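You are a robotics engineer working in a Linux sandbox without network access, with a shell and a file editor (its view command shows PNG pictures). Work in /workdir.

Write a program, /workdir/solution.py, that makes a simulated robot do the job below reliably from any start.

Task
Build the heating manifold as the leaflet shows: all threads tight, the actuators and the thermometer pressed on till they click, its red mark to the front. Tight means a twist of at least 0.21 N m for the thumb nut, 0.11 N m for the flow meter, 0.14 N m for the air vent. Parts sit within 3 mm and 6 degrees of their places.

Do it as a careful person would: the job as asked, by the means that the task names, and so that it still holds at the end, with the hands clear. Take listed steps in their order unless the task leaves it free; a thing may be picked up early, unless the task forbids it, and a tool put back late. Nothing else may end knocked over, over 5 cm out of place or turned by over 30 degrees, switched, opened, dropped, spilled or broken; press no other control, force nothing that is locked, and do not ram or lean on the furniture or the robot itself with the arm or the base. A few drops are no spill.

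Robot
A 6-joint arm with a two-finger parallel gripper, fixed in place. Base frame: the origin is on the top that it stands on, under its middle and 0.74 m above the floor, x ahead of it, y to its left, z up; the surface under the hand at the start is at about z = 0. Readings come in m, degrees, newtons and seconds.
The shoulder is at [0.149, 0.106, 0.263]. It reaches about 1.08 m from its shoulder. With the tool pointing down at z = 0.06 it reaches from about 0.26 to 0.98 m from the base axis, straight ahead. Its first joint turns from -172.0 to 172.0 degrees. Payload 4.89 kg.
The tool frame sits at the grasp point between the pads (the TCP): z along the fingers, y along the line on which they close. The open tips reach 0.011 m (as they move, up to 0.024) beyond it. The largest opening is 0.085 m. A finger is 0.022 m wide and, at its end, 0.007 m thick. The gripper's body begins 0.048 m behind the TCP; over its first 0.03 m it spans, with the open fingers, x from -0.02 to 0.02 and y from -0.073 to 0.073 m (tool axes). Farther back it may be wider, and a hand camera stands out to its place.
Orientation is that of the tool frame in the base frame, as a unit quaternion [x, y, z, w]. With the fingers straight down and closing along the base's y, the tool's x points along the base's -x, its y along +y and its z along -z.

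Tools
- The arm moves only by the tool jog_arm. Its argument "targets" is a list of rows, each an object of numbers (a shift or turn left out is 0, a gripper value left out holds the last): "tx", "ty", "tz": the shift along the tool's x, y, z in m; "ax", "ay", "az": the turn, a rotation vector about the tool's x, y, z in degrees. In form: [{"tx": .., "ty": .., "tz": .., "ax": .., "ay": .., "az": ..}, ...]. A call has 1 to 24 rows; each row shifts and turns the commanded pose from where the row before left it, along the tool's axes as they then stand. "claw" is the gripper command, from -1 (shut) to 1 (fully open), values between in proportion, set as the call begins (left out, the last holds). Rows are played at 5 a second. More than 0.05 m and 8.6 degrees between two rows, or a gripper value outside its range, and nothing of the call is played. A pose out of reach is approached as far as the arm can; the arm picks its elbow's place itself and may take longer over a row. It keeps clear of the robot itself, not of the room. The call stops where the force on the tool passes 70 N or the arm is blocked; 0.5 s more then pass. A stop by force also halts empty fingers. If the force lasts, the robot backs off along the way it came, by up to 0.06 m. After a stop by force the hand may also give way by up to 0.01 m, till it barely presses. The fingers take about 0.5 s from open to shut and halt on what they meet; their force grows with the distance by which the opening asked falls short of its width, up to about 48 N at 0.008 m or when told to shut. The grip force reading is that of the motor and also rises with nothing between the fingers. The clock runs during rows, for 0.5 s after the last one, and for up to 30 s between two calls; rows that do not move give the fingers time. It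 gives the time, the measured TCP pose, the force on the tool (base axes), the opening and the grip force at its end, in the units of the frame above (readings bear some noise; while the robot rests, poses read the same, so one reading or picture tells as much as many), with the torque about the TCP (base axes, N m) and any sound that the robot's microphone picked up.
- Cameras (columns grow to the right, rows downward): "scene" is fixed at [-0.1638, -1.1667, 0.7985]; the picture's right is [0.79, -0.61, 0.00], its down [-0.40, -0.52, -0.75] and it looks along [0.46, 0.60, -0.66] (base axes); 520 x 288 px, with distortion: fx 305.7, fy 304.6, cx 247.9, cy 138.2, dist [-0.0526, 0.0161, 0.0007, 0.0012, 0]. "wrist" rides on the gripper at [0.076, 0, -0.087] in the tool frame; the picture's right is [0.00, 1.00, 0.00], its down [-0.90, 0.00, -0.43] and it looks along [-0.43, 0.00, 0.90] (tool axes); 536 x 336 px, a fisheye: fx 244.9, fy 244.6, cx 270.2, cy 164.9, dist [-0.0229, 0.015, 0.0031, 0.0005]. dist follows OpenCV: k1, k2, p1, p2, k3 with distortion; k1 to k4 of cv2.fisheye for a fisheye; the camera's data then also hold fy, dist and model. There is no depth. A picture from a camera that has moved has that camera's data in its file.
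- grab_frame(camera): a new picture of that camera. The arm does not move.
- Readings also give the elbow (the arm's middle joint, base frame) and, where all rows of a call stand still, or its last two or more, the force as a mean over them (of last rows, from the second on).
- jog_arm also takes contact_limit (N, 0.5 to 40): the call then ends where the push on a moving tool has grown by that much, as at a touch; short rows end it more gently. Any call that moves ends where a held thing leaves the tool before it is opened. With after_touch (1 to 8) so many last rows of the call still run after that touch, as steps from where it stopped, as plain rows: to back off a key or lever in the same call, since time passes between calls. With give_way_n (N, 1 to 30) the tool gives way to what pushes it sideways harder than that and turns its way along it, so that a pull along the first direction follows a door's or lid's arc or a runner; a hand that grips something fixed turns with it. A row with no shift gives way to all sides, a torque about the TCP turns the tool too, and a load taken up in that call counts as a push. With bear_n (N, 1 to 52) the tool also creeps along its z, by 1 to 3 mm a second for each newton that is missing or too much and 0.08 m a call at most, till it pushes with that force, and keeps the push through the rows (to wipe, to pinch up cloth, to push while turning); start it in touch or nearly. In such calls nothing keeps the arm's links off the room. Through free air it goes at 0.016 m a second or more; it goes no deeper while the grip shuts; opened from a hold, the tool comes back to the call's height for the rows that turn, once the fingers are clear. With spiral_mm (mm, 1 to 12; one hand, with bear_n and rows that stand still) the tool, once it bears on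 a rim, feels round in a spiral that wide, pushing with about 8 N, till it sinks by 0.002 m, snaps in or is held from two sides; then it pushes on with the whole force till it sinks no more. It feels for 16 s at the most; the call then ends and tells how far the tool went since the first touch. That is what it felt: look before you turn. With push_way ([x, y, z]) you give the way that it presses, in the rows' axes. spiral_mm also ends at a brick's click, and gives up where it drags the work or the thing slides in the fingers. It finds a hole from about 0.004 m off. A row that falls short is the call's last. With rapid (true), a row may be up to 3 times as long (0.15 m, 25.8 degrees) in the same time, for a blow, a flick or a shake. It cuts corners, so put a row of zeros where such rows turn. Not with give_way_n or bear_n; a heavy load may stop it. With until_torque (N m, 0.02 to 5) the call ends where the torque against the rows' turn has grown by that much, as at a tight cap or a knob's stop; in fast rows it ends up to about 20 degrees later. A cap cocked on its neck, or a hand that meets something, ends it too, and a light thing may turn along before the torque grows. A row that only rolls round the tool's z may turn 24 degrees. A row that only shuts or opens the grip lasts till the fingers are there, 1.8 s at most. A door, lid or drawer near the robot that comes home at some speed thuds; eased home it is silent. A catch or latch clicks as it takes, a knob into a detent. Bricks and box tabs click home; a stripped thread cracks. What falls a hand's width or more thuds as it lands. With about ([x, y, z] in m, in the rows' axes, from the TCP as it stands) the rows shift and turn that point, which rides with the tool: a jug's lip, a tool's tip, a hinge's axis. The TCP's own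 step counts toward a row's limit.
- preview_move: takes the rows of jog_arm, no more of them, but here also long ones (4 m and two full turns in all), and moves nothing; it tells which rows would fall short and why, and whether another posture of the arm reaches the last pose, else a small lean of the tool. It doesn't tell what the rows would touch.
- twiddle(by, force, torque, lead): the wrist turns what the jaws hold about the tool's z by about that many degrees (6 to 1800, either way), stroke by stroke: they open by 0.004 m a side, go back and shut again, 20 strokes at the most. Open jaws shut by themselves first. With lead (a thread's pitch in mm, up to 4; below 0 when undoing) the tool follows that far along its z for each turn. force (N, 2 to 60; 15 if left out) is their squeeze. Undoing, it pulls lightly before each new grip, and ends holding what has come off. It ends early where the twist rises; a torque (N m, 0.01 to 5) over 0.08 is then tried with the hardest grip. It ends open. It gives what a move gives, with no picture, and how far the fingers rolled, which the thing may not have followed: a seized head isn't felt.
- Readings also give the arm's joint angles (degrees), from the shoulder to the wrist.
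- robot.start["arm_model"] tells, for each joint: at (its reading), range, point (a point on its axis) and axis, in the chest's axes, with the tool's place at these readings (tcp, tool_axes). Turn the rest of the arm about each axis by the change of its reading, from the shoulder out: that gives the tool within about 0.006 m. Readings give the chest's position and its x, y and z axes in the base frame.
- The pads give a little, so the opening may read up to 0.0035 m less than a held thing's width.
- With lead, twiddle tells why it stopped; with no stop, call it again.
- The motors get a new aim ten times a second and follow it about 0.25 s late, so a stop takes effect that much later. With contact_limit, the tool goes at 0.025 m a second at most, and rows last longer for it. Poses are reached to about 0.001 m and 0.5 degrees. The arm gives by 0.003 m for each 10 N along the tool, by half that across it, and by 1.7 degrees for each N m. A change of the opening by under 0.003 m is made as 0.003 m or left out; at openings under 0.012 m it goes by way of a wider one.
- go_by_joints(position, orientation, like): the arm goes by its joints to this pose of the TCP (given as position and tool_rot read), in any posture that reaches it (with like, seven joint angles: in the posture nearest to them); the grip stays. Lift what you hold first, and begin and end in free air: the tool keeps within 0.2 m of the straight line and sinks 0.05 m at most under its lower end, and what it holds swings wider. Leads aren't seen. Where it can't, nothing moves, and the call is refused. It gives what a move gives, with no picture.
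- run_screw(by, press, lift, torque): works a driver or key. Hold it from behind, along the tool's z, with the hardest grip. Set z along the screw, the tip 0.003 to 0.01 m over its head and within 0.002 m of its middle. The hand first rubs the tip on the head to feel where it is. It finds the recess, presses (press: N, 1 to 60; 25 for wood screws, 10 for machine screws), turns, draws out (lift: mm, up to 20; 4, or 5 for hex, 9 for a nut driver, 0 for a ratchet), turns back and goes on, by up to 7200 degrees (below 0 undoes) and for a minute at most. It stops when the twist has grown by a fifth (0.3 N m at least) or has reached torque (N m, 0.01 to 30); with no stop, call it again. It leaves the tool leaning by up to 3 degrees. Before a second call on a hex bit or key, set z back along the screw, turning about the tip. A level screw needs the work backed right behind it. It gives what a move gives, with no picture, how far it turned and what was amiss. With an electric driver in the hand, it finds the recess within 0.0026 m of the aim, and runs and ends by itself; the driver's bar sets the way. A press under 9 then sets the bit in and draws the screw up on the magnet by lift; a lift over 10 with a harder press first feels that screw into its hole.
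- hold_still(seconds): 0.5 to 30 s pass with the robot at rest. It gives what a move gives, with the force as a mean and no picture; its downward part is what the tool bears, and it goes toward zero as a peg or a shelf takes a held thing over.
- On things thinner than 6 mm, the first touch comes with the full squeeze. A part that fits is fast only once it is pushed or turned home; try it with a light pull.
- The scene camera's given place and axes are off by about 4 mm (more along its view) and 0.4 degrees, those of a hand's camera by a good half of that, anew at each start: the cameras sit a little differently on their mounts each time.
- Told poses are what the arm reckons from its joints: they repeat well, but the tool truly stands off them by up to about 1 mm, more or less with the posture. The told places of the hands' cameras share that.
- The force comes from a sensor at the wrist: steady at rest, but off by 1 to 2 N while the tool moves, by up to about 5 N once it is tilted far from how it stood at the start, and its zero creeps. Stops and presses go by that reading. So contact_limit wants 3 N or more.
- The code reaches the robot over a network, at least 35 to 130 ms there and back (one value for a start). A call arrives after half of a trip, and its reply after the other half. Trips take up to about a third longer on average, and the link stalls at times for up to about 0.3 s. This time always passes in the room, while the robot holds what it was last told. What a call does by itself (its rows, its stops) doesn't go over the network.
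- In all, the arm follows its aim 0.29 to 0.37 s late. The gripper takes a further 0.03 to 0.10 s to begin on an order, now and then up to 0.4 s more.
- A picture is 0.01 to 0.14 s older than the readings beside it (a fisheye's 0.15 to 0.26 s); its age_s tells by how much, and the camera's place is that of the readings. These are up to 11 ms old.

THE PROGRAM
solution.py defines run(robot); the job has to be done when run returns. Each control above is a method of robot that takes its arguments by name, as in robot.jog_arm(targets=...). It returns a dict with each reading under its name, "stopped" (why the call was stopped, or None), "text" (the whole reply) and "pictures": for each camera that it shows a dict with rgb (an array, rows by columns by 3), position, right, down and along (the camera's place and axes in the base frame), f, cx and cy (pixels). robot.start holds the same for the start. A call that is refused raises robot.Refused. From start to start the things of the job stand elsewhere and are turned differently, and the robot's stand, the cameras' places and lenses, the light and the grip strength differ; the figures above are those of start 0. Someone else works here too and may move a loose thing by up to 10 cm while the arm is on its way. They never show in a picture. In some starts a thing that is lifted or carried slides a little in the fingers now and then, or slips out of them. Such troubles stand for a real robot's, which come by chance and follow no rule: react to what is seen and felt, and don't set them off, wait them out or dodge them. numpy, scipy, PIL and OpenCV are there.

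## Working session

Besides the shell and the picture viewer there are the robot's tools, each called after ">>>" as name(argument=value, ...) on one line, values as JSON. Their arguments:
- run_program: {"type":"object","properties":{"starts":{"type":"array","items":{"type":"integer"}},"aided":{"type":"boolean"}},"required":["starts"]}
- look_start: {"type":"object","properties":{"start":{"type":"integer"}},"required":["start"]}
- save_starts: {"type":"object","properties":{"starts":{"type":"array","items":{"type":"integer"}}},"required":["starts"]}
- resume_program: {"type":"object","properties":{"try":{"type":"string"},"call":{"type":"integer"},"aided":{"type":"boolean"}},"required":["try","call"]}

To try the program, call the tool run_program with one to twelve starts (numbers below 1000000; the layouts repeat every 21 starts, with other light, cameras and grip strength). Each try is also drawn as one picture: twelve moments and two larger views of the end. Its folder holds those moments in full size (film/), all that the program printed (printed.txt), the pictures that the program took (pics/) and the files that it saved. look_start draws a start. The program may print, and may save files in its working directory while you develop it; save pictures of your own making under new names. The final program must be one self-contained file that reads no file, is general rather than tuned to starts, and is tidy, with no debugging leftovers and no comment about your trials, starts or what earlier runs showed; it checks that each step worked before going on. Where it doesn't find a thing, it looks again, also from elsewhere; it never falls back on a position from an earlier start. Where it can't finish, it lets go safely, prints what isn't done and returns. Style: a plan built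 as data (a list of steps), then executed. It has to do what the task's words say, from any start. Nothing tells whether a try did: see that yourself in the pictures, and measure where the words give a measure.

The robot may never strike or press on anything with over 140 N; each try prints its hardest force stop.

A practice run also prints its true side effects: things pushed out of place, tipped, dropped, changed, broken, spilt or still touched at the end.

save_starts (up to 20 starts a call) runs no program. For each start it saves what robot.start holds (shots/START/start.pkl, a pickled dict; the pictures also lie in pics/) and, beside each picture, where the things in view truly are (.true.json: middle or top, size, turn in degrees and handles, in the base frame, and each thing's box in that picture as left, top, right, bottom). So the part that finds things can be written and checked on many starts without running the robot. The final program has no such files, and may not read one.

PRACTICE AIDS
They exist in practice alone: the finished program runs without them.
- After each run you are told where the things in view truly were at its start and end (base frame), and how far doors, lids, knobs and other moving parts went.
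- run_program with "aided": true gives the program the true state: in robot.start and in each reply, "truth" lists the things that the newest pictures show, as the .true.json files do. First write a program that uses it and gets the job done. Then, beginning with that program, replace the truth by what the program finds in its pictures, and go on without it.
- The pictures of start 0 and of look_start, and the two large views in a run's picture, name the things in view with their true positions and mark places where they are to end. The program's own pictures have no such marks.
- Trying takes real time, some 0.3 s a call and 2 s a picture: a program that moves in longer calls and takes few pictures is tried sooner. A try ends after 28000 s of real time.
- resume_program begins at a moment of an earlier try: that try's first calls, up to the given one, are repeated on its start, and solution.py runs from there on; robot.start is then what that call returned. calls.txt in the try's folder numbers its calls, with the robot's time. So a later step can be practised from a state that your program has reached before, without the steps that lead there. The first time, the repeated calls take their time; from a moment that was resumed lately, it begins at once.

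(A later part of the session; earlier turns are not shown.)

```bash
cd /workdir; cat src/35_bench.py src/40_arm.py
```

```text
# ---------------------------------------------------------------- what lies where

SURE, LIKELY = 0.7, 0.55


class Thing:
    """A part at the pose T. score tells how well the pictures bore that out."""

    def __init__(self, kind, T, score=1.0):
        self.kind, self.T, self.score = kind, T, score
        self.seated = self.fitted = False

    @property
    def middle(self):
        return apply(self.T, self.kind.middle)

    @property
    def tilt(self):
        return angle_between(self.T[:3, 2], Z)


def leeway(kind):
    """The bars mirror what is around them, which lowers their scores."""
    return 0.08 * (kind in BARS)


def both_ways(kind, places):
    return places + [place @ flat(0, 0, 0, 180) for place in places if kind.symmetry == 360]


def find_plate(views):
    """The plate's pose on the table, or None."""
    chart = Chart(views, [unexplained(view, ROBOT_STAND) for view in views], np.eye(4), ((-300, 1100), (-1100, 1100)), 25, 8)
    best = (0.5, None)
    for place in both_ways(PLATE, chart.best(chart.shapes(PLATE), 6, 80, 80)):
        T = shifted(place, -Z * chart.height)
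        sighting = Sighting(views, PLATE, T, Crowd(ROBOT_STAND))
        T = sighting.fit(sighting.align(T, 16)[1], (10, 10, 0, 0, 0, 3), (7, 5, 2.5))
        best = max(best, (sighting.score(T), T), key=lambda pair: pair[0])
    return best[1]


class Bench:
    """The kit, and the parts that have been found on and around it."""

    def __init__(self, kit):
        self.kit = kit
        self.plate = Thing(PLATE, kit)
        self.things, self.barred = [], []
        self.supports = Crowd(placed([BOARD, RACK] + CRADLES + PLATE.solids, kit))

    def mark_fitted(self, thing):
        thing.fitted = True
        self.supports = Crowd(self.supports.solids + placed(thing.kind.solids, thing.T))

    def move_manifold(self, change):
        for thing in [self.plate] + self.things:
            if thing.fitted or thing is self.plate:
                thing.T = change @ thing.T

    def allows(self, T):
        """Whether the arm reaches a tool pose, and has not failed to get to one much like it."""
        return reachable(T) and not any(alike(shifted(T, Z * (B - T)[2, 3]), B, 20, 14) for B in self.barred)

    def crowd(self, without=(), floor=True):
        solids = ROBOT_STAND + placed([LEAFLET, RACK] + CRADLES + [TABLE, BOARD] * floor, self.kit)
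        for thing in [self.plate] + self.things:
            if thing not in without:
                solids = solids + placed(thing.kind.solids, thing.T)
        return Crowd(solids)

    def loose(self, kind):
        """The parts of a kind that are still to be fitted, the most upright first."""
        return sorted((thing for thing in self.things if thing.kind is kind and not thing.fitted), key=lambda thing: (not thing.seated, thing.tilt // 5))

    def missing(self, wanted):
        return Counter(wanted) - Counter(thing.kind for thing in self.things)

    def ground(self, points):
        """The height of what lies under each point of a part."""
        return self.supports.tops(points, max(points[:, 2].mean() + 8, RACK.high[2] + 1))

    def free_spots(self, radius, crowd):
        """Level places with room for a part and the hand, the best first."""
        spots = apply(self.kit, np.mgrid[-300:260:25, -500:510:25, 0:1].reshape(3, -1).T)
        heights = np.array([self.supports.tops(spots + turn(Z * a) @ X * (radius + 15), 30) for a in range(0, 360, 30)])
        spots[:, 2] = heights[0]
        room = np.minimum(crowd.room(spots + Z * 10) - radius, 70)
        costs = 0.1 * np.abs(np.linalg.norm((spots - SHOULDER)[:, :2], axis=1) - 480) + 0.08 * np.linalg.norm(spots - self.kit[:3, 3], axis=1) - room
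        good = (np.ptp(heights, axis=0) == 0) & (room > 20)
        return [spot for spot in spots[good][np.argsort(costs[good])] if Posture(spot + Z * 30, -Z).strain == 0]

    def resting(self, kind, T):
        """T, raised or lowered till the part stands on the table, in the rack or in its cradle."""
        x, y = apply(inverse(self.kit), T[:3, 3])[:2]
        if T[2, 2] > 0.99 and kind.in_rack and RACK.distance(np.array([x, y, 20])) < 0:
            return shifted(T, Z * (kind.in_rack - T[2, 3]))
        if T[2, 2] > 0.99 and kind in BARS and any(c.low[1] < y < c.high[1] for c in CRADLES):
            return shifted(T, Z * (CRADLE_TOP - T[2, 3]))
        points = apply(T, kind.skin)
        return shifted(T, Z * np.max(self.ground(points) - points[:, 2]))

    def _laid(self, kind, R, eye, point):
        """The part turned by R and resting with its middle on a line of sight."""
        for _ in range(2):
            T = self.resting(kind, pose(point - R @ kind.middle, R))
            point = eye + (point - eye) * (apply(T, kind.middle)[2] - eye[2]) / (point[2] - eye[2])
        return pose(point - R @ kind.middle, R)

    def _oddness(self, kind, T, others):
        """How much speaks against a part resting at T, other than upright."""
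        points, tilt = apply(T, kind.skin), angle_between(T[:3, 2], Z)
        if min(tilt, 180 - tilt) < (3 if kind.long else 12):
            return 0.15
        heights, out = points[:, 2] - self.ground(points), points - apply(T, kind.middle)
        feet = out[heights < heights.min() + 2] @ unit(T[:3, 2] * (1, 1, 0))
        propped = np.ptp(self.ground(points + 5 * unit(out))) > 0 or others.clearance(points, 3) < 3
        steady = propped or feet.min() < 3 and feet.max() > -3
        rolled_over = kind.long * abs(T[2, 1] * T[2, 2])
        return 0.012 * np.clip(abs(heights.min()) - 1.2, 0, 6) + 0.1 * (not steady) + 0.15 * rolled_over

    def identify(self, views, kind, place, others, any_way):
        """The best score and pose for a part whose middle shows near place: upright, turned as place is, or any way."""
        sighting = Sighting(views, kind, place @ pose(-kind.middle), others)
        if not sighting.views:
            return 0.0, place
        eye, point, R, spin = sighting.views[0].eye, place[:3, 3], place[:3, :3], 5 * kind.long
        match, T = sighting.align(self._laid(kind, swing(R[:, 2], Z) @ R, eye, point), 16)
        if match < (0.25 if any_way else 0.5):
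            return 0.0, T
        T = sighting.fit(self.resting(kind, T), (6, 6, 0, 0, 0, spin), (5, 3))
        level = sighting.settle(self.resting(kind, T), (3, 3, 0, 0, 0, spin), 9)
        level = sighting.fit(self.resting(kind, level), (3, 3, 0, 0, 0, spin), (2.5,))
        in_rack = kind.in_rack and abs(level[2, 3] - kind.in_rack) < 0.1
        found = [(sighting.score(level) + (0.08 if in_rack else 0.02), level)]
        if any_way and not kind.long and not kind.reversible:
            T = sighting.align(self._laid(kind, turn(Y * 180), eye, point), 12)[1]
            T = sighting.fit(self.resting(kind, T), (5, 5, 0, 0, 0, 0), (5, 3, 2.5))
            found.append((sighting.score(T), T))
        if any_way and (found[0][0] > 0.48 or not kind.long):
            if kind.long:
                turns = [level[:3, :3] @ turn(v) for v in (Y * 6, -Y * 6, X * 15, -X * 15, X * 90, -X * 90)]
            else:
                turns = [turn(Z * a) @ turn(Y * tilt) for tilt in np.arange(22.5, 91 if kind.reversible else 160, 22.5)
                         for a in spread(0, 360, 30 / math.sin(math.radians(tilt)))]
            point = (point + apply(level, kind.middle)) / 2
            rough = sorted((sighting.align(self._laid(kind, R, eye, point), 10) for R in turns), key=lambda pair: -pair[0])
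            for T in [level, place @ pose(-kind.middle)] + [T for match, T in rough[:3 if kind.long else 6] if match > 0.45]:
                T = sighting.fit(T, (3, 3, 1.5, 6, 6, 6), (5, 3, 2))
                laid = sighting.likeliest(self._laid(kind, T[:3, :3], eye, apply(T, kind.middle)), lattice((-4, 4), (-4, 4), (0, 0)), 1)[0]
                for T in (sighting.fit(T, (3, 3, 1.5, 6, 6, 6), (3, 2)), sighting.fit(laid, (3, 3, 0.3, 6, 6, 6), (3, 2))):
                    found.append((sighting.score(T) - self._oddness(kind, T, others), T))
        score, T = max(found, key=lambda pair: pair[0])
        return score, T @ pose(2 * kind.middle, turn(Y * 180)) if kind.reversible and T[2, 2] < 0 else T

    def sits(self, thing, places, views, enough):
        """Whether the views show a part at one of some places on the manifold. If so, it is noted there."""
        sighting = Sighting(views, thing.kind, places[0], self.crowd(without=[thing], floor=False))
        fits = [sighting.fit(T, (1.5, 1.5, 0, 0, 0, thing.kind.long), reaches) for T in places for reaches in ((4, 2.5), (7, 4, 2.5))]
        T = max(fits, key=sighting.score)
        thing.score = sighting.score(T)
        thing.seated = thing.score > enough - leeway(thing.kind)
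        if thing.seated:
            thing.T = T
        return thing.seated

    def refresh(self, thing, views):
        """Fits a loose part anew. False if the views don't show it there."""
        kind, others = thing.kind, self.crowd(without=[thing], floor=False)
        if thing.seated:
            there = self.sits(thing, [thing.T], views, LIKELY - 0.1)
        else:
            thing.score, T = self.identify(views, kind, thing.T @ pose(kind.middle), others, True)
            there = thing.score > (LIKELY - 0.1 - leeway(kind) if np.linalg.norm(apply(T, kind.middle) - thing.middle) < 4 else LIKELY)
            thing.T = T if there else thing.T
        if there and kind is THERMOMETER:
            thing.T = next((T for T in (toward_mark(view, thing.T) for view in views[::-1]) if T is not None), thing.T)
        return there

    def search(self, views, wanted, extent=((-425, 357), (-605, 625))):
        """Adds the parts that the views show, up to the wanted number of each kind."""
        small, found = [kind for kind in wanted if not kind.long], []
        for kinds, any_way, enough in ((BARS, True, LIKELY), ((STRAP,), True, LIKELY), (small, False, SURE), (small, True, LIKELY)):
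            missing = self.missing(wanted)
            kinds = [kind for kind in kinds if missing[kind]]
            if not kinds:
                continue
            others, doubtful, found = self.crowd(floor=False), found, []
            weights = [unexplained(view, others.solids, view.looks_on(TABLE, self.kit)) for view in views]
            charts = [Chart(views, weights, self.kit, extent, z, 4) for z in ((70, 35) if kinds[0] in BARS else (20, 45))]
            for kind in kinds:
                if kind.long:
                    places = both_ways(kind, sum((chart.best(chart.shapes(kind), missing[kind] + 2, kind.radius) for chart in charts[:1 + (kind in BARS)]), []))
                else:
                    count = sum(missing[other] for other in kinds if other.paint == kind.paint) + (3 if any_way else 14)
                    places = charts[0].best(np.vstack([chart.spots(kind.paint) for chart in charts]), count)
                    places += [T @ pose(kind.middle) for score, T, other in doubtful
                               if other is kind and score > LIKELY and self._has_room(kind, T)][:missing[kind]]
                found += [self.identify(views, kind, place, others, any_way) + (kind,) for place in places]
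            found.sort(key=lambda entry: -entry[0])
            for score, T, kind in found:
                if score > enough - leeway(kind) and self.missing(wanted)[kind] and self._has_room(kind, T):
                    self.things.append(Thing(kind, T, score))

    def _has_room(self, kind, T):
        """Whether a part at T would be clear of those already known."""
        core = apply(T, kind.middle + 0.6 * (kind.skin - kind.middle))
        return all(Crowd(placed(thing.kind.solids, thing.T)).clearance(core, 1) > 0 for thing in self.things)
# ---------------------------------------------------------------- the arm

SHOULDER = np.array([60.0, 0.0, 263.0])
SIDE_STEP, WRIST_STEP, HAND_LENGTH = 134.0, 100.0, 242.0
SPAN = (168.0, 806.0)
MAX_ROLL = 160.0
PATIENCE = 3600.0


class Posture:
    """How the arm stands when its TCP is at p and the fingers point along way."""

    def __init__(self, p, way):
        wrist = p - HAND_LENGTH * way - SHOULDER
        first = math.atan2(wrist[1], wrist[0]) - math.asin(min(1.0, SIDE_STEP / math.hypot(wrist[0], wrist[1])))
        out, left = np.array([math.cos(first), math.sin(first), 0]), np.array([-math.sin(first), math.cos(first), 0])
        step = unit(np.array([-way[2] * left[1], way[2] * left[0], way[0] * left[1] - way[1] * left[0]]))
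        joint = wrist - WRIST_STEP * step
        self.zero_roll = -step
        self.links = SHOULDER + np.array([wrist, (wrist + joint) / 2, joint, joint - left * SIDE_STEP / 2, joint - left * SIDE_STEP])
        from_pole, span = math.degrees(first) + 103 + 0.02 * max(0, wrist @ out - 300), math.hypot(joint @ out, joint[2])
        self.possible = from_pole > 0 and joint @ out > 60 and SPAN[0] < span < SPAN[1]
        self.strain = 3 * max(0, 8 - from_pole) + 0.3 * max(0, SPAN[0] + 25 - span, span + 25 - SPAN[1])


def roll_of(T):
    """The last joint's angle at a tool pose."""
    zero = Posture(T[:3, 3], T[:3, 2]).zero_roll
    return math.degrees(math.atan2(-zero @ T[:3, 1], zero @ T[:3, 0]))


def rolled(p, way, roll):
    """The tool pose at p that points along way with the last joint at roll."""
    x = turn(way * roll) @ Posture(p, way).zero_roll
    return pose(p, np.array([x, np.cross(way, x), way]).T)


def in_reach(T):
    return Posture(T[:3, 3], T[:3, 2]).possible


def strain(T):
    """A cost for poses near the arm's limits."""
    return Posture(T[:3, 3], T[:3, 2]).strain


def alike(A, B, distance, angle):
    return np.linalg.norm((A - B)[:3, 3]) < distance and np.linalg.norm(turn_of(A[:3, :3].T @ B[:3, :3])) < angle


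def reachable(T):
    return in_reach(T) and abs(roll_of(T)) <= MAX_ROLL


def glide(A, B, step=46.0, bend=8.0):
    """Poses from A to B on a straight line; the last joint turns the way that keeps it in its range."""
    first, last = roll_of(A), roll_of(B)
    tilt = turn_of(swing(A[:3, 2], B[:3, 2]))
    count = max(1, math.ceil(np.linalg.norm(B[:3, 3] - A[:3, 3]) / step))
    while True:
        poses = [rolled(A[:3, 3] + s * (B[:3, 3] - A[:3, 3]), turn(s * tilt) @ A[:3, 2], first + s * (last - first))
                 for s in np.linspace(0, 1, count + 1)]
        most = max(np.linalg.norm(turn_of(a[:3, :3].T @ b[:3, :3])) for a, b in zip(poses, poses[1:]))
        if most <= bend:
            return poses[1:]
        count = math.ceil(count * most / bend)


def rows_through(start, poses):
    steps = [inverse(a) @ b for a, b in zip([start] + poses, poses)]
    return [dict(zip(("tx", "ty", "tz", "ax", "ay", "az"), np.round(np.r_[step[:3, 3] / 1000, turn_of(step[:3, :3])], 7).tolist()))
            for step in steps]


class Setback(Exception):
    """Something did not go as planned; the step may be tried anew."""


class NoWay(Setback):
    """The arm can't get to a pose."""


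class Missed(Setback):
    """A part could not be taken."""


class Jammed(Setback):
    """A part does not go down onto its seat."""


class Loose(Setback):
    """A part on its seat could not be made fast."""


class OutOfTime(Exception):
    """The job has taken far longer than it should."""


class Arm:
    """The robot's controls in mm and degrees, with the commanded pose kept track of."""

    def __init__(self, robot):
        self.robot = robot
        self.mount, self.gains = np.eye(4), np.ones(3)
        self.sounds, self.deadline = "", robot.start["clock"] + PATIENCE
        self._note(robot.start)
        self.aim = self.T

    def _note(self, reply):
        self.reply = reply
        self.T = pose(np.array(reply["position"]) * 1000, Rotation.from_quat(reply["tool_rot"]).as_matrix())
        self.opening, self.squeeze = reply["opening"] * 1000, reply["grip_force"]
        self.force = np.array(reply.get("mean force", reply["force"]), float)
        self.sounds += str(reply.get("heard", ""))
        if reply["clock"] > self.deadline:
            self.deadline = math.inf
            raise OutOfTime("the time is up")
        return reply

    def twiddle(self, **arguments):
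        reply = self._note(self.robot.twiddle(**arguments))
        self.aim = self.T
        return reply

    def can_follow(self, poses):
        some = [poses[k] for k in np.unique(np.linspace(0, len(poses) - 1, 24).round().astype(int))]
        return "fall short" not in self.robot.preview_move(targets=rows_through(self.aim, some))["text"]

    def jog(self, poses, opening=None, **options):
        """Plays a row for each pose. Returns why it stopped early, or None."""
        if opening is not None:
            options["claw"] = float(np.clip(opening / 42.5 - 1, -1, 1))
        for first in range(0, len(poses), 24):
            some = poses[first:first + 24]
            reply = self._note(self.robot.jog_arm(targets=rows_through(self.aim, some), **options))
            stopped = reply["stopped"] or ("out of reach" if "out of reach" in reply["text"] else None)
            self.aim = self.T if stopped or "bear_n" in options else some[-1]
            if stopped and "left the tool" in stopped:
                raise Setback("it slipped out of the fingers")
            if stopped:
                return stopped

    def follow(self, poses, opening=None, rest=1):
        stopped = self.jog(poses + [poses[-1]] * rest, opening)
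        if stopped:
            raise Setback("the arm stopped: " + stopped)

    def withdraw(self, T):
        """Goes straight to T; after a push, that takes a second go."""
        self.follow(glide(self.aim, T, step=15))
        if np.linalg.norm((self.T - T)[:3, 3]) > 2:
            self.aim = self.T
            self.follow(glide(self.aim, T, step=15))

    def feel_to(self, T, step=2.5, limit=5):
        """Moves to T till there is a touch, and tells whether there was one."""
        return bool(self.jog(glide(self.aim, T, step, 3) + [T], contact_limit=limit))

    def back_off(self, by):
        """Rises at least that far from where the tool stands."""
        self.aim, goal = self.T, self.T[2, 3] + by
        for _ in range(3):
            if self.T[2, 3] < goal:
                self.follow([shifted(self.aim, Z * (goal + 0.4 - self.T[2, 3]))])

    def advance(self, goal, way, free, beyond=0.0, point=(0, 0, 0)):
        """Feels its way along a line to goal and beyond. Returns how far short of goal it ends.

        Up to free mm before goal, it pauses to steer a point of the tool onto its line."""
        for left in free + np.array([6.5, 3.5, 1.5, 0]):
            self.aim = self.T
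            touched = self.feel_to(shifted(goal, -way * left), 5)
            if touched or np.linalg.norm(np.cross(apply(goal, point) - apply(self.T, point), way)) < 0.35:
                break
        if not touched:
            self.feel_to(shifted(self.aim, way * ((goal - self.T)[:3, 3] @ way + beyond)))
        return (goal - self.T)[:3, 3] @ way

    def roll_to(self, roll):
        """Turns the last joint alone."""
        by = roll - roll_of(self.aim)
        self.follow([self.aim @ flat(0, 0, 0, by * s) for s in np.linspace(0, 1, math.ceil(abs(by) / 23.5) + 2)[1:]])

    def swing_to(self, angle):
        """Turns the first joint alone."""
        by = angle - self.reply["joint angles"][0]
        self.follow([flat(*SHOULDER, by * s) @ pose(-SHOULDER) @ self.aim for s in np.linspace(0, 1, math.ceil(abs(by) / 2.5) + 2)[1:]], rest=0)

    def press(self, force, **options):
        """Pushes straight down with a force."""
        return self.jog([self.aim] * 5, bear_n=force, push_way=(-self.aim[2, :3]).tolist(), **options)

    def feel_round(self, width):
        """Feels for a hole in a spiral, and tells whether the held part is in one."""
        return "sank" in (self.press(10, spiral_mm=width) or "")

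    def claw(self, opening):
        self.jog([self.aim] * 2, opening)

    def grips(self):
        return self.squeeze > 8

    def holds(self, width):
        return self.grips() and -4.5 < self.opening - width < 2.5

    def look(self):
        return View(self.robot.grab_frame(camera="wrist")["pictures"]["wrist"], self.mount, self.gains, self.T, self.opening)
```

```bash
cd /workdir; cat src/50_planning.py
```

```text
# ---------------------------------------------------------------- planning moves and grasps

CAMERA, SIGHT = np.array([76.0, 0, -87]), unit(np.array([-0.36, 0, 0.93]))
STAND_OFF = 45.0
REGRASP = 60.0
Grip = namedtuple("Grip", "tool width lean cost")
Grasp = namedtuple("Grasp", "tool lifted opening grip use")


@functools.lru_cache(None)
def hand_points(opening):
    solids = hand_solids(opening)
    fingers = [solid for solid in solids if solid.high[2] > -30]
    return skin_of(fingers, 5), skin_of([solid for solid in solids if solid not in fingers], 14)


class Body:
    """The hand at some opening with the wrist behind it, and the points of what it holds."""

    def __init__(self, opening, load=None):
        self.fingers, self.rest = hand_points(round(opening))
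        self.load = load

    def lowest(self, T):
        return min(apply(T, points)[:, 2].min() for points in (self.fingers, self.rest, self.load) if points is not None)

    def clearance(self, T, crowd, enough):
        groups = [(apply(T, self.fingers), 0), (apply(T, self.rest), 2), (Posture(T[:3, 3], T[:3, 2]).links, 60)]
        for points, margin in groups + ([] if self.load is None else [(apply(T, self.load), 0)]):
            enough = crowd.clearance(points, enough + margin) - margin
        return enough


def raised(T, height):
    """T lifted to a height, and moved toward or away from the robot as far as its reach demands."""
    T = shifted(T, Z * max(0, height - T[2, 3]))
    out = unit((T[:3, 3] - SHOULDER) * (1, 1, 0))
    for by in sorted(range(-200, 101, 10), key=abs):
        if in_reach(shifted(T, out * by)):
            return shifted(T, out * by)
    return T


def routes(start, goal, body, crowd, hub, margin, pace):
    """Clear ways from start to goal, the lowest first: up, across and down, if need be by way of the hub."""
    def clear(a, b, need):
        return all(in_reach(T) and body.clearance(T, crowd, need + 0.1) > need for T in glide(a, b, 18, 12)[::-1])

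    leaving, arriving = (min(body.clearance(T, crowd, margin + 1) - 1, margin) for T in (start, goal))
    if np.linalg.norm((goal - start)[:2, 3]) < 40 and clear(start, goal, min(leaving, arriving)):
        yield glide(start, goal)
    least = max(T[2, 3] - body.lowest(T) for T in (start, goal)) + 70
    for by_hub, height in itertools.product((False, True), least + np.array([0, 25, 50, 75, 100, 130, 170, 220])):
        tops = [raised(start, height), raised(goal, height)]
        if by_hub:
            tops.insert(1, rolled(hub + Z * height, -Z, (roll_of(start) + roll_of(goal)) / 2))
        if (all(body.clearance(T, crowd, margin + 0.1) > margin for T in tops) and all(clear(a, b, margin) for a, b in zip(tops, tops[1:]))
                and clear(start, tops[0], min(leaving, 2)) and clear(tops[-1], goal, min(arriving, 2))):
            corners = [start] + tops + [goal]
            legs = [glide(a, b, pace) + [b] for a, b in zip(corners, corners[1:]) if not np.allclose(a, b, atol=0.01)]
            yield sum(legs, [])[:-1] or [goal]


def vantages(point, distance, bearing, crowd):
    """Clear tool poses that have the camera look at a point, best first; bearing is the side the camera should be on."""
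    out, found = unit((point - SHOULDER) * (1, 1, 0)), []
    for lean, side, off in itertools.product((0, 15, -15, 30, -30, 45), (0, 25), range(-180, 180, 30)):
        R = swing(-Z, turn(np.cross(out, Z) * lean + out * side) @ -Z) @ turn(Z * (bearing + off)) @ np.diag([1.0, -1, -1])
        T = pose(point - R @ (CAMERA + distance * SIGHT), R)
        if reachable(T):
            found.append((abs(lean) + side + 0.4 * abs(off) + angle_between(R @ SIGHT, -Z), T))
    return (T for _, T in sorted(found, key=lambda pair: pair[0]) if Body(60).clearance(T, crowd, 21) > 20)


@functools.lru_cache(None)
def grips_of(kind):
    """The ways to hold a part: tool poses in its frame, leaning from its axis about the line that the fingers close on."""
    width, low, high = kind.hold
    grips = []
    for lean, rise, side in itertools.product((0, 6, 12, 20, 30, 40, 50, 60, 75, 90, 105, 120, 135, 150, 180), (0, 1.5, 3, 4.5, 5.5), (-1, 1)):
        sin, cos = math.sin(math.radians(lean)), math.cos(math.radians(lean))
        way, up = np.array([sin, 0, -cos]), np.array([cos, 0, sin])
        from_corner = 11 if kind.long else np.clip(0.4 * (high - low) / max(sin, 0.01), 4, 11)
        unheld = rise + from_corner * sin
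        if lean <= 60:
            tip = Z * (low + unheld) + (11 - from_corner) * up + X * 10 * sin * kind.long
        elif lean >= 120:
            tip = Z * (high - unheld) - (11 - from_corner) * up
        else:
            tip, unheld = Z * (low + high) / 2 + way * (6 - rise), 0
        if (lean <= 40 and high - low - rise >= 4 + 2 * sin) if kind.long else high - low - unheld >= 3:
            tool = pose(tip - way * tip_reach(width), np.array([np.cross(side * Y, way), side * Y, way]).T)
            grips.append(Grip(tool, width, lean, lean + 4 * rise + (15 if side > 0 and lean else 0)))
    if kind is STRAP:
        grips += [grip._replace(tool=shifted(grip.tool, X * off), cost=grip.cost + abs(off) / 2) for grip in grips for off in (-45, -28, -12, 12, 28, 45)]
    if not kind.long:
        length = kind.skin[:, 2].max()
        for side, past in itertools.product((-1, 1), (4, -2)):
            tool = pose(kind.middle + X * (past - tip_reach(length)), np.array([side * Y, side * Z, X]).T)
            grips.append(Grip(tool, length, 90, 125 - past))
    return grips


def spins(step):
    return [flat(0, 0, 0, angle) for angle in range(0, 360, step or 15)]


def plan_grasp(thing, bench, now, cost_of_use, instead_of=None, step=15):
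    """The best way to take a part, or None; holds are tried step degrees apart around it.

    cost_of_use(grip) tells what it costs to go on with a hold (None: it can't be used)."""
    around = Crowd(bench.crowd(without=[thing, instead_of], floor=False).solids + placed([TABLE, BOARD], shifted(bench.kit, -Z)))
    everything = Crowd(around.solids + placed(thing.kind.solids, thing.T))
    options, uses, best = [], {}, (np.inf, None)
    for (k, grip), spin in itertools.product(enumerate(grips_of(thing.kind)), spins(180 if thing.kind.long else step)):
        T = thing.T @ spin @ grip.tool
        if T[2, 2] < -0.45:
            key = len(options) if thing.kind.symmetry else k
            options.append((grip.cost + 0.4 * angle_between(T[:3, 2], -Z), T, grip._replace(tool=spin @ grip.tool), key))
    for cost, T, grip, key in sorted(options, key=lambda option: option[0]):
        if cost >= best[0]:
            break
        approach = [T @ pose(-Z * back) for back in (0, 12, 28, STAND_OFF)]
        if uses.get(key, 0) is None or not (reachable(T) and bench.allows(approach[-1])):
            continue
        cost += 0.02 * abs(roll_of(T) - roll_of(now)) + strain(T) + 8 * (not alike(approach[-1], now, 10, 20))
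        room = Body(grip.width).clearance(T, around, 8) if cost < best[0] else 0
        for gap in (7, 4, 2.5) if room > 0.7 else ():
            space = min(Body(grip.width + 2 * gap).clearance(P, everything, 6) for P in approach)
            if space > 1.5:
                lifted = shifted(T, Z * 20)
                if not reachable(lifted) or Body(grip.width).clearance(lifted, around, 2) < 1.5:
                    lifted, cost = approach[-1], cost + 40
                if key not in uses:
                    uses[key] = cost_of_use(grip)
                if uses[key] is not None:
                    total = cost + uses[key] + 3 * (7 - gap) + 4 * max(0, min(gap, 5) - space) + 40 * (gap < 4) + 60 * (room < 1.5)
                    best = min(best, (total, Grasp(T, lifted, grip.width + 2 * gap, grip, uses[key])), key=lambda pair: pair[0])
                break
    return best[1]


def plan_placing(thing, in_hand, width, places, lift, bench, roll):
    """The cost and the tool pose for bringing a held part straight down from lift to the best of some places, or (None, None)."""
    options, best, crowd = [], (np.inf, None), bench.crowd(without=[thing])
    for place in places:
        T = place @ inverse(in_hand)
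        if T[2, 2] < -0.45 and bench.allows(T) and reachable(shifted(T, Z * lift)):
            options.append((0.03 * abs(roll_of(T) - roll) + strain(T), T))
    for cost, T in sorted(options, key=lambda option: option[0]):
        if cost >= best[0]:
            break
        space = 6
        for height in np.linspace(0, lift, math.ceil(lift / 15) + 1):
            if space > 1.5:
                space = Body(width + 8).clearance(shifted(T, Z * height), crowd, space)
        if space > 1.5:
            best = min(best, (cost + 3 * (6 - space), T), key=lambda pair: pair[0])
    return best if best[1] is not None else (None, None)


def rests_for(kind, tool, width):
    """How a part may be put down with a hold, as pairs of a cost and its rotation, the best first."""
    way, rests = tool[:3, 2], []
    axis = unit(np.cross(way, Z)) if abs(way[2]) < 0.99 else tool[:3, 1]
    for tilt in kind.rests:
        for R in (turn(axis * side * tilt) for side in (-1, 1)[:1 + bool(tilt)]):
            if (R @ way)[2] < -0.47 and Body(width + 8).lowest(pose(R=R) @ tool) > np.min(kind.skin @ R[2]) + 1.5:
                rests.append((REGRASP + tilt + 0.3 * angle_between(R @ way, -Z), R))
    return sorted(rests, key=lambda pair: pair[0])


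def plan_resting(thing, in_hand, width, bench, now, cost_of_use):
    """Tool poses for putting a held part down where it can be taken with a better hold."""
    kind = thing.kind
    spots = bench.free_spots(kind.radius, bench.crowd(without=[thing], floor=False))
    for (cost, R), (k, spot) in itertools.product(rests_for(kind, inverse(in_hand), width), enumerate(spots[:40:2])):
        places = [bench.resting(kind, pose(spot + Z * 15) @ spin @ pose(-R @ kind.middle, R)) for spin in spins(30)]
        T = plan_placing(thing, in_hand, width, places, 30, bench, wrap(roll_of(now) + 100 * k))[1]
        if T is None or strain(T):
            continue
        if R[2, 2] < 0.1:
            grasp = plan_grasp(Thing(kind, T @ in_hand), bench, T, cost_of_use, thing)
            if grasp is None or grasp.use >= REGRASP + 90:
                continue
        yield T
```

```bash
cd /workdir; cat src/60_job.py
```

```text
# ---------------------------------------------------------------- the job

LOOKOUTS = ((450, -300, 480), (300, -550, 480), (550, 50, 480), (400, 350, 480))
SURVEYS = ((90, ((0, 420), (0, 220), (-150, -20), (-150, -300), (70, -300))),
           (180, ((100, -450), (-200, -450), (-280, -150), (0, -120), (-250, 250), (100, 400))))
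HOVER = 18.0
ATTEMPTS = 10


class Job:
    def __init__(self, robot):
        self.arm, self.bench = Arm(robot), None
        self.held, self.in_hand, self.width = None, None, None
        self.setbacks = Counter()

    # ---- getting about and looking around

    def travel(self, goal, opening=None):
        arm, bench = self.arm, self.bench
        body = Body(max(arm.opening, opening or 0), apply(self.in_hand, self.held.kind.skin[::3]) if self.held else None)
        for margin in (15, 5):
            ways = routes(arm.aim, goal, body, bench.crowd(without=[self.held]), apply(bench.kit, -40 * X), margin, 30 if self.held else 46)
            for poses in itertools.islice(ways, 0, 12, 3):
                if arm.can_follow(poses):
                    return arm.follow(poses, opening)
        bench.barred.append(goal)
        raise NoWay("there is no clear way")

    def look_at(self, point, distance, bearing):
        """A view of a point in a list, which is empty if the camera can't get there."""
        for T in itertools.islice(vantages(point, distance, bearing, self.bench.crowd()), 4):
            with contextlib.suppress(NoWay):
                self.travel(T, 0)
                return [self.arm.look()]
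        return []

    def look_around(self, point, distance):
        bearing = heading(self.arm.aim[:3, 0])
        return self.look_at(point, distance, bearing) + self.look_at(point, distance, bearing + 100)

    def find_kit(self):
        """Finds the plate from high up and measures it from close by. Returns the close views."""
        arm = self.arm
        arm.swing_to(max(arm.reply["joint angles"][0], -80))
        arm.follow(glide(arm.aim, raised(arm.aim, 400)), opening=0, rest=0)
        for lookout in LOOKOUTS:
            arm.follow(glide(arm.aim, rolled(np.array(lookout, float), -Z, 0)))
            rough = find_plate([arm.look()])
            if rough is None or not in_reach(rolled(apply(rough, Z * 340), -Z, 0)):
                continue
            arm.follow(glide(arm.aim, rolled(apply(rough, Z * 340), -Z, -45)))
            kit = find_plate([arm.look()])
            if kit is not None and np.linalg.norm(kit[:3, 3] - rough[:3, 3]) < 40:
                break
        else:
            raise Setback("the base plate is nowhere to be seen")
        arm.follow(glide(arm.aim, rolled(apply(kit, Z * 150), -Z, -135)))
        views = [arm.look()]
        for roll in (-45, 45, 135):
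            arm.roll_to(roll)
            views.append(arm.look())
        sighting = Sighting(views, PLATE, kit, Crowd(ROBOT_STAND), most=4)
        kit = max((sighting.fit(T, (8, 8, 0, 0, 0, 3), (10, 6, 3)) for T in both_ways(PLATE, [kit])), key=sighting.score)
        kit, arm.mount = calibrate(views, kit)
        arm.gains, self.bench = white_balance(views, kit), Bench(kit)
        for view in views:
            view.rebalance(arm.gains)
        return views

    def survey(self, wanted, views=()):
        """Looks over the table, and again from elsewhere, till the wanted parts are known."""
        bench = self.bench
        for bearing, spots in SURVEYS:
            bench.things = [thing for thing in bench.things if thing.seated or thing.kind not in wanted or thing.score > SURE]
            views = list(views) + sum((self.look_at(apply(bench.kit, (x, y, 20)), 330, heading(bench.kit[:3, 0]) + bearing) for x, y in spots), [])
            bench.search(views, wanted)
            if not bench.missing(wanted):
                return

    def find_again(self, step, thing, point, views):
        """Looks for a part on its seat and around a point. If it doesn't show, it is no longer counted as known."""
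        bench = self.bench
        if not bench.sits(thing, self.stations(step), views, LIKELY):
            bench.things.remove(thing)
            x, y = apply(inverse(bench.kit), point)[:2]
            bench.search(views, {thing.kind: PARTS[thing.kind]}, ((x - 200, x + 200), (y - 200, y + 200)))

    # ---- taking and putting

    def placing(self, step, thing, in_hand, width, roll):
        """The cost and the tool pose for bringing a part to its halt with a given hold, or (None, None)."""
        if angle_between(in_hand[:3, 2], -Z) > step.kind.most_lean + (3 if self.held else 0):
            return None, None
        places = [shifted(self.seat(step), Z * step.halt) @ spin for spin in spins(step.kind.symmetry)]
        return plan_placing(thing, in_hand, width, places, step.entry - step.halt + HOVER, self.bench, -60 if isinstance(step.finish, Screw) else roll)

    def cost_of_use(self, step, thing, grip):
        """What it takes to go on with a hold: setting the part in place, or else putting it down to take it anew."""
        cost = self.placing(step, thing, inverse(grip.tool), grip.width, 0)[0]
        return cost if cost is not None else next((cost for cost, _ in rests_for(thing.kind, grip.tool, grip.width)), None)

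    def best_grasp(self, step, thing):
        plan = functools.partial(plan_grasp, thing, self.bench, self.arm.aim, functools.partial(self.cost_of_use, step, thing))
        return plan() or plan(step=4)

    def approach(self, step, thing):
        """Brings the open hand before a part and makes sure of how that lies. Returns the grasp, or None if there is none."""
        arm, bench, views = self.arm, self.bench, []
        for _ in range(8):
            grasp = self.best_grasp(step, thing)
            before = grasp and grasp.tool @ pose(-Z * STAND_OFF)
            if len(views) < 2 and (grasp is None or views and thing.tilt > 4):
                views += self.look_at(thing.middle, 175, heading(arm.aim[:3, 0]) + 100 * len(views))
            elif grasp is None:
                return None
            elif views and alike(arm.aim, before, 10, 20):
                if not alike(arm.aim, before, 2, 2) or abs(arm.opening - grasp.opening) > 2:
                    arm.follow(glide(arm.aim, before), grasp.opening)
                return grasp
            else:
                with contextlib.suppress(NoWay):
                    self.travel(before, grasp.opening)
                    views.append(arm.look())
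            if views and not bench.refresh(thing, views):
                views = self.look_around(thing.middle, 260)
                if not bench.refresh(thing, views):
                    self.find_again(step, thing, thing.middle, views)
                    raise Setback("it isn't where it was")
        return None

    def take(self, thing, grasp):
        arm, self.width = self.arm, grasp.grip.width
        tips = apply(grasp.tool, Body(self.width).fingers)
        low = np.min(tips[:, 2] - self.bench.supports.tops(tips, tips[:, 2].min() + 2)) < 4
        short = arm.advance(grasp.tool, grasp.tool[:3, 2], 8, 3 * low)
        if short < 3:
            if low or short > 1:  # the tips reach farther as they close
                arm.back_off(2)
            arm.claw(self.width - thing.kind.squeeze)
        if not arm.holds(self.width):
            arm.claw(grasp.opening)
            arm.withdraw(grasp.tool @ pose(-Z * STAND_OFF))
            raise Missed("the fingers missed it")
        self.held, self.in_hand = thing, pose((inverse(arm.T) @ grasp.tool)[:3, 3] * (1, 0, 1)) @ inverse(grasp.grip.tool)
        lift = (grasp.lifted - grasp.tool)[:3, 3]
        if thing.seated and arm.feel_to(shifted(arm.aim, lift), limit=12):
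            self.let_go(30)
            raise Setback("it is stuck on its seat")
        elif not thing.seated:
            arm.follow([shifted(arm.aim, lift * share) for share in (0.2, 0.5, 1)], rest=0)
        thing.seated = False
        self.check_grip()

    def fetch(self, step):
        for thing in self.bench.loose(step.kind):
            grasp = self.approach(step, thing)
            if grasp is not None:
                return self.take(thing, grasp)
        raise Missed("there is none that the hand can get at")

    def let_go(self, lift):
        here = self.arm.T
        self.held.T, self.held = here @ self.in_hand, None
        self.arm.claw(self.width + 8)
        self.arm.withdraw(shifted(here, Z * lift))

    def put_down(self, step):
        """Puts the held part on a free place, as upright as may be."""
        thing = self.held
        places = plan_resting(thing, self.in_hand, self.width, self.bench, self.arm.aim, functools.partial(self.cost_of_use, step, thing))
        for T in itertools.islice(places, 4):
            with contextlib.suppress(NoWay):
                self.travel(shifted(T, Z * 20))
                self.check_grip()
                self.arm.feel_to(shifted(T, -Z * 12))
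                self.let_go(30)
                if thing.tilt < 75 and 0 in thing.kind.rests:
                    thing.T = self.bench.resting(thing.kind, pose(thing.T[:3, 3], swing(thing.T[:3, 2], Z) @ thing.T[:3, :3]))
                return
        raise Setback("there is no place to put it down")

    def check_grip(self):
        if not self.arm.grips():
            raise Setback("it slipped in the fingers")
        self.width = self.width if self.arm.holds(self.width) else self.arm.opening + 0.5

    def check_hold(self, view):
        """Corrects the part's pose in the hand from a picture."""
        self.check_grip()
        kind = self.held.kind
        T = fit_held(view, kind, view.tool @ self.in_hand, tip_reach(self.width))
        marked = toward_mark(view, T) if kind is THERMOMETER else None
        self.in_hand = inverse(view.tool) @ (T if marked is None else marked)

    def check_host(self, step, view):
        """Corrects the pose of what a part goes onto from a picture."""
        host, others = self.host(step), self.bench.crowd(without=[self.host(step), self.held], floor=False)
        others = Crowd(others.solids + placed(self.held.kind.solids, view.tool @ self.in_hand))
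        sighting = Sighting([view], host.kind, host.T, others)
        self.bench.move_manifold(sighting.fit(host.T, (1.5, 1.5, 0, 0, 0, 0.5), (4, 2.5)) @ inverse(host.T))

    def insert(self, step):
        """Brings the held part over its seat and down to its halt. False if that can't be done with this hold."""
        arm, depth = self.arm, step.entry - step.halt
        for looks in range(4):
            goal = self.placing(step, self.held, self.in_hand, self.width, roll_of(arm.aim))[1]
            if goal is None:
                return False
            hover = shifted(goal, Z * (depth + HOVER))
            if looks and alike(arm.aim, hover, 3, 5):
                break
            self.travel(hover)
            view = arm.look()
            self.check_hold(view)
            self.check_host(step, view)
        short, entered = arm.advance(goal, -Z, depth + 3.5, 4, self.in_hand[:3, 3]), True
        if depth < 3:  # its height doesn't tell whether it is in the hole or on the rim
            entered = arm.feel_round(4)
        elif short > 3.5:
            arm.feel_round(3)
            arm.feel_to(shifted(arm.aim, Z * (goal[2, 3] - 4 - arm.aim[2, 3])))
        self.check_grip()
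        if not entered or arm.T[2, 3] - goal[2, 3] > 3.5:
            arm.withdraw(shifted(arm.T, Z * (hover[2, 3] - arm.T[2, 3])))
            raise Jammed("it doesn't go in")
        self.held.T, self.held.seated = goal @ self.in_hand, True
        return True

    # ---- making fast

    def reach_down(self, point, opening, roll):
        """Comes straight down till the finger tips are at a point. Returns how far above it a touch stopped them."""
        goal = rolled(point + Z * tip_reach(opening), -Z, roll)
        self.travel(shifted(goal, Z * 35), opening)
        return self.arm.advance(goal, -Z, 14)

    def screw(self, step, thing):
        arm, (width, low, _) = self.arm, thing.kind.hold
        if self.held:
            tips = apply(inverse(self.in_hand), Z * tip_reach(self.width))
            if angle_between(self.in_hand[:3, 2], -Z) > 4 or np.linalg.norm(tips[:2]) > 2 or tips[2] > low + 3:
                self.let_go(35)
        risen = np.clip((thing.T - self.seat(step))[2, 3], 0, step.halt)
        if not self.held and self.reach_down(apply(self.seat(step), Z * (risen + low + 1)), width + 10, -60) > 3:
            arm.withdraw(shifted(arm.T, Z * 35))
            raise Loose("the fingers met something")
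        self.held = None
        for _ in range(math.ceil(step.halt / step.finish.lead / 2.5) + 1):
            text = arm.twiddle(by=900, force=15, torque=step.finish.torque, lead=step.finish.lead)["text"]
            if "stopped" in text:
                break
        arm.claw(width + 10)
        arm.withdraw(shifted(arm.T, Z * 50))
        if "rose to the torque" not in text:
            raise Loose("it doesn't come tight")

    def press(self, step, thing):
        arm = self.arm
        if self.held:
            arm.press(20)
            self.let_go(45)
        if "snap" not in arm.sounds:
            self.reach_down(apply(self.seat(step), Z * thing.kind.skin[:, 2].max()), 0, roll_of(arm.aim))
            above = shifted(arm.T, Z * 35)
            for force in step.finish.forces:
                if "snap" not in arm.sounds:
                    arm.press(force)
            arm.withdraw(above)
        if "snap" not in arm.sounds:
            raise Loose("it doesn't click")

    def confirm(self, step, thing):
        """Makes sure by eye that a part is on its seat."""
        home = min((self.seat(step) @ spin for spin in spins(step.kind.symmetry)), key=lambda T: -T[:3, 0] @ thing.T[:3, 0])
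        bench, point = self.bench, home[:3, 3]
        if not (bench.sits(thing, [home], [self.arm.look()], LIKELY - 0.05) or bench.sits(thing, [home], self.look_around(point, 220), LIKELY - 0.1)):
            thing.seated = True
            raise Loose("it isn't on its seat")
        thing.T = thing.T if step.kind.long else home
        bench.mark_fitted(thing)

    # ---- the steps

    def host(self, step):
        return next(thing for thing in [self.bench.plate] + self.bench.things if thing.kind is step.host)

    def seat(self, step):
        return self.host(step).T @ step.seat

    def stations(self, step):
        """Poses of a part on its way from its halt to its seat."""
        return [shifted(self.seat(step), Z * height) for height in np.linspace(step.halt, 0, math.ceil(step.halt / 3) + 1)]

    def attempt(self, step):
        """One go at a step. False if the part had to be put down first."""
        if not self.held and not self.bench.loose(step.kind):
            self.survey({step.kind: PARTS[step.kind]})
        thing = self.held or next(iter(self.bench.loose(step.kind)), None)
        if thing is None:
            raise Missed("it is nowhere to be seen")
        if not thing.seated or self.due(Loose) or step.kind is THERMOMETER and not self.setbacks[Loose]:
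            if not self.held:
                self.fetch(step)
            thing = self.held
            if self.due(Jammed) or not self.insert(step):
                self.put_down(step)
                return False
        if isinstance(step.finish, Screw):
            self.screw(step, thing)
        elif isinstance(step.finish, Press):
            self.press(step, thing)
        elif self.held:
            self.let_go(step.entry + HOVER + 10)
        self.confirm(step, thing)
        return True

    def due(self, trouble):
        """Whether a trouble has come twice since it was last seen to, so that another way is called for."""
        twice = self.setbacks[trouble] >= 2
        if twice:
            del self.setbacks[trouble]
        return twice

    def recover(self, step):
        """Takes stock after a setback."""
        arm, bench = self.arm, self.bench
        if self.held:
            arm.follow([arm.aim] * 3)
            if arm.grips():
                return self.check_grip()
            thing, self.held = self.held, None
            point = apply(arm.T @ self.in_hand, thing.kind.middle) * (1, 1, 0)
            arm.claw(self.width + 6)
            arm.withdraw(shifted(arm.T, Z * 25))
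            self.find_again(step, thing, point, self.look_around(point, 290))
        elif self.due(Missed):
            bench.things = [thing for thing in bench.things if thing.fitted or thing.seated]
            self.survey(PARTS)
        for thing in bench.loose(step.kind):
            if thing.seated and self.setbacks[Loose]:
                self.find_again(step, thing, thing.middle, self.look_around(thing.middle, 220))

    def do(self, step):
        """Tries a step till it is done."""
        self.setbacks.clear()
        self.arm.sounds, self.bench.barred, upset = "", [], False
        for _ in range(ATTEMPTS):
            try:
                if upset:
                    self.recover(step)
                upset = False
                if self.attempt(step):
                    return
            except Setback as setback:
                print(f"{step.kind.name}: {setback}")
                self.setbacks[type(setback)] += 1
                upset = True
        raise Setback(f"the {step.kind.name} could not be fitted")

    def stand_clear(self, step):
        """Sets down what is held and lifts the hand away."""
        arm = self.arm
        with contextlib.suppress(Setback):
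            if self.held:
                self.put_down(step)
        with contextlib.suppress(Setback):
            if self.held:
                arm.feel_to(shifted(arm.aim, -Z * arm.aim[2, 3]), step=5)
                self.let_go(30)
        with contextlib.suppress(Setback):
            arm.follow(glide(arm.aim, shifted(arm.aim, Z * 40)))
            arm.follow(glide(arm.aim, raised(arm.aim, 260)))


def run(robot):
    job, left = Job(robot), list(PLAN)
    try:
        job.survey(PARTS, job.find_kit())
        while left:
            job.do(left[0])
            left.pop(0)
    except (Setback, OutOfTime, robot.Refused) as trouble:
        print(f"Stopped: {trouble}. Not fitted:", ", ".join(step.kind.name for step in left))
    job.stand_clear(left[0] if left else None)
```

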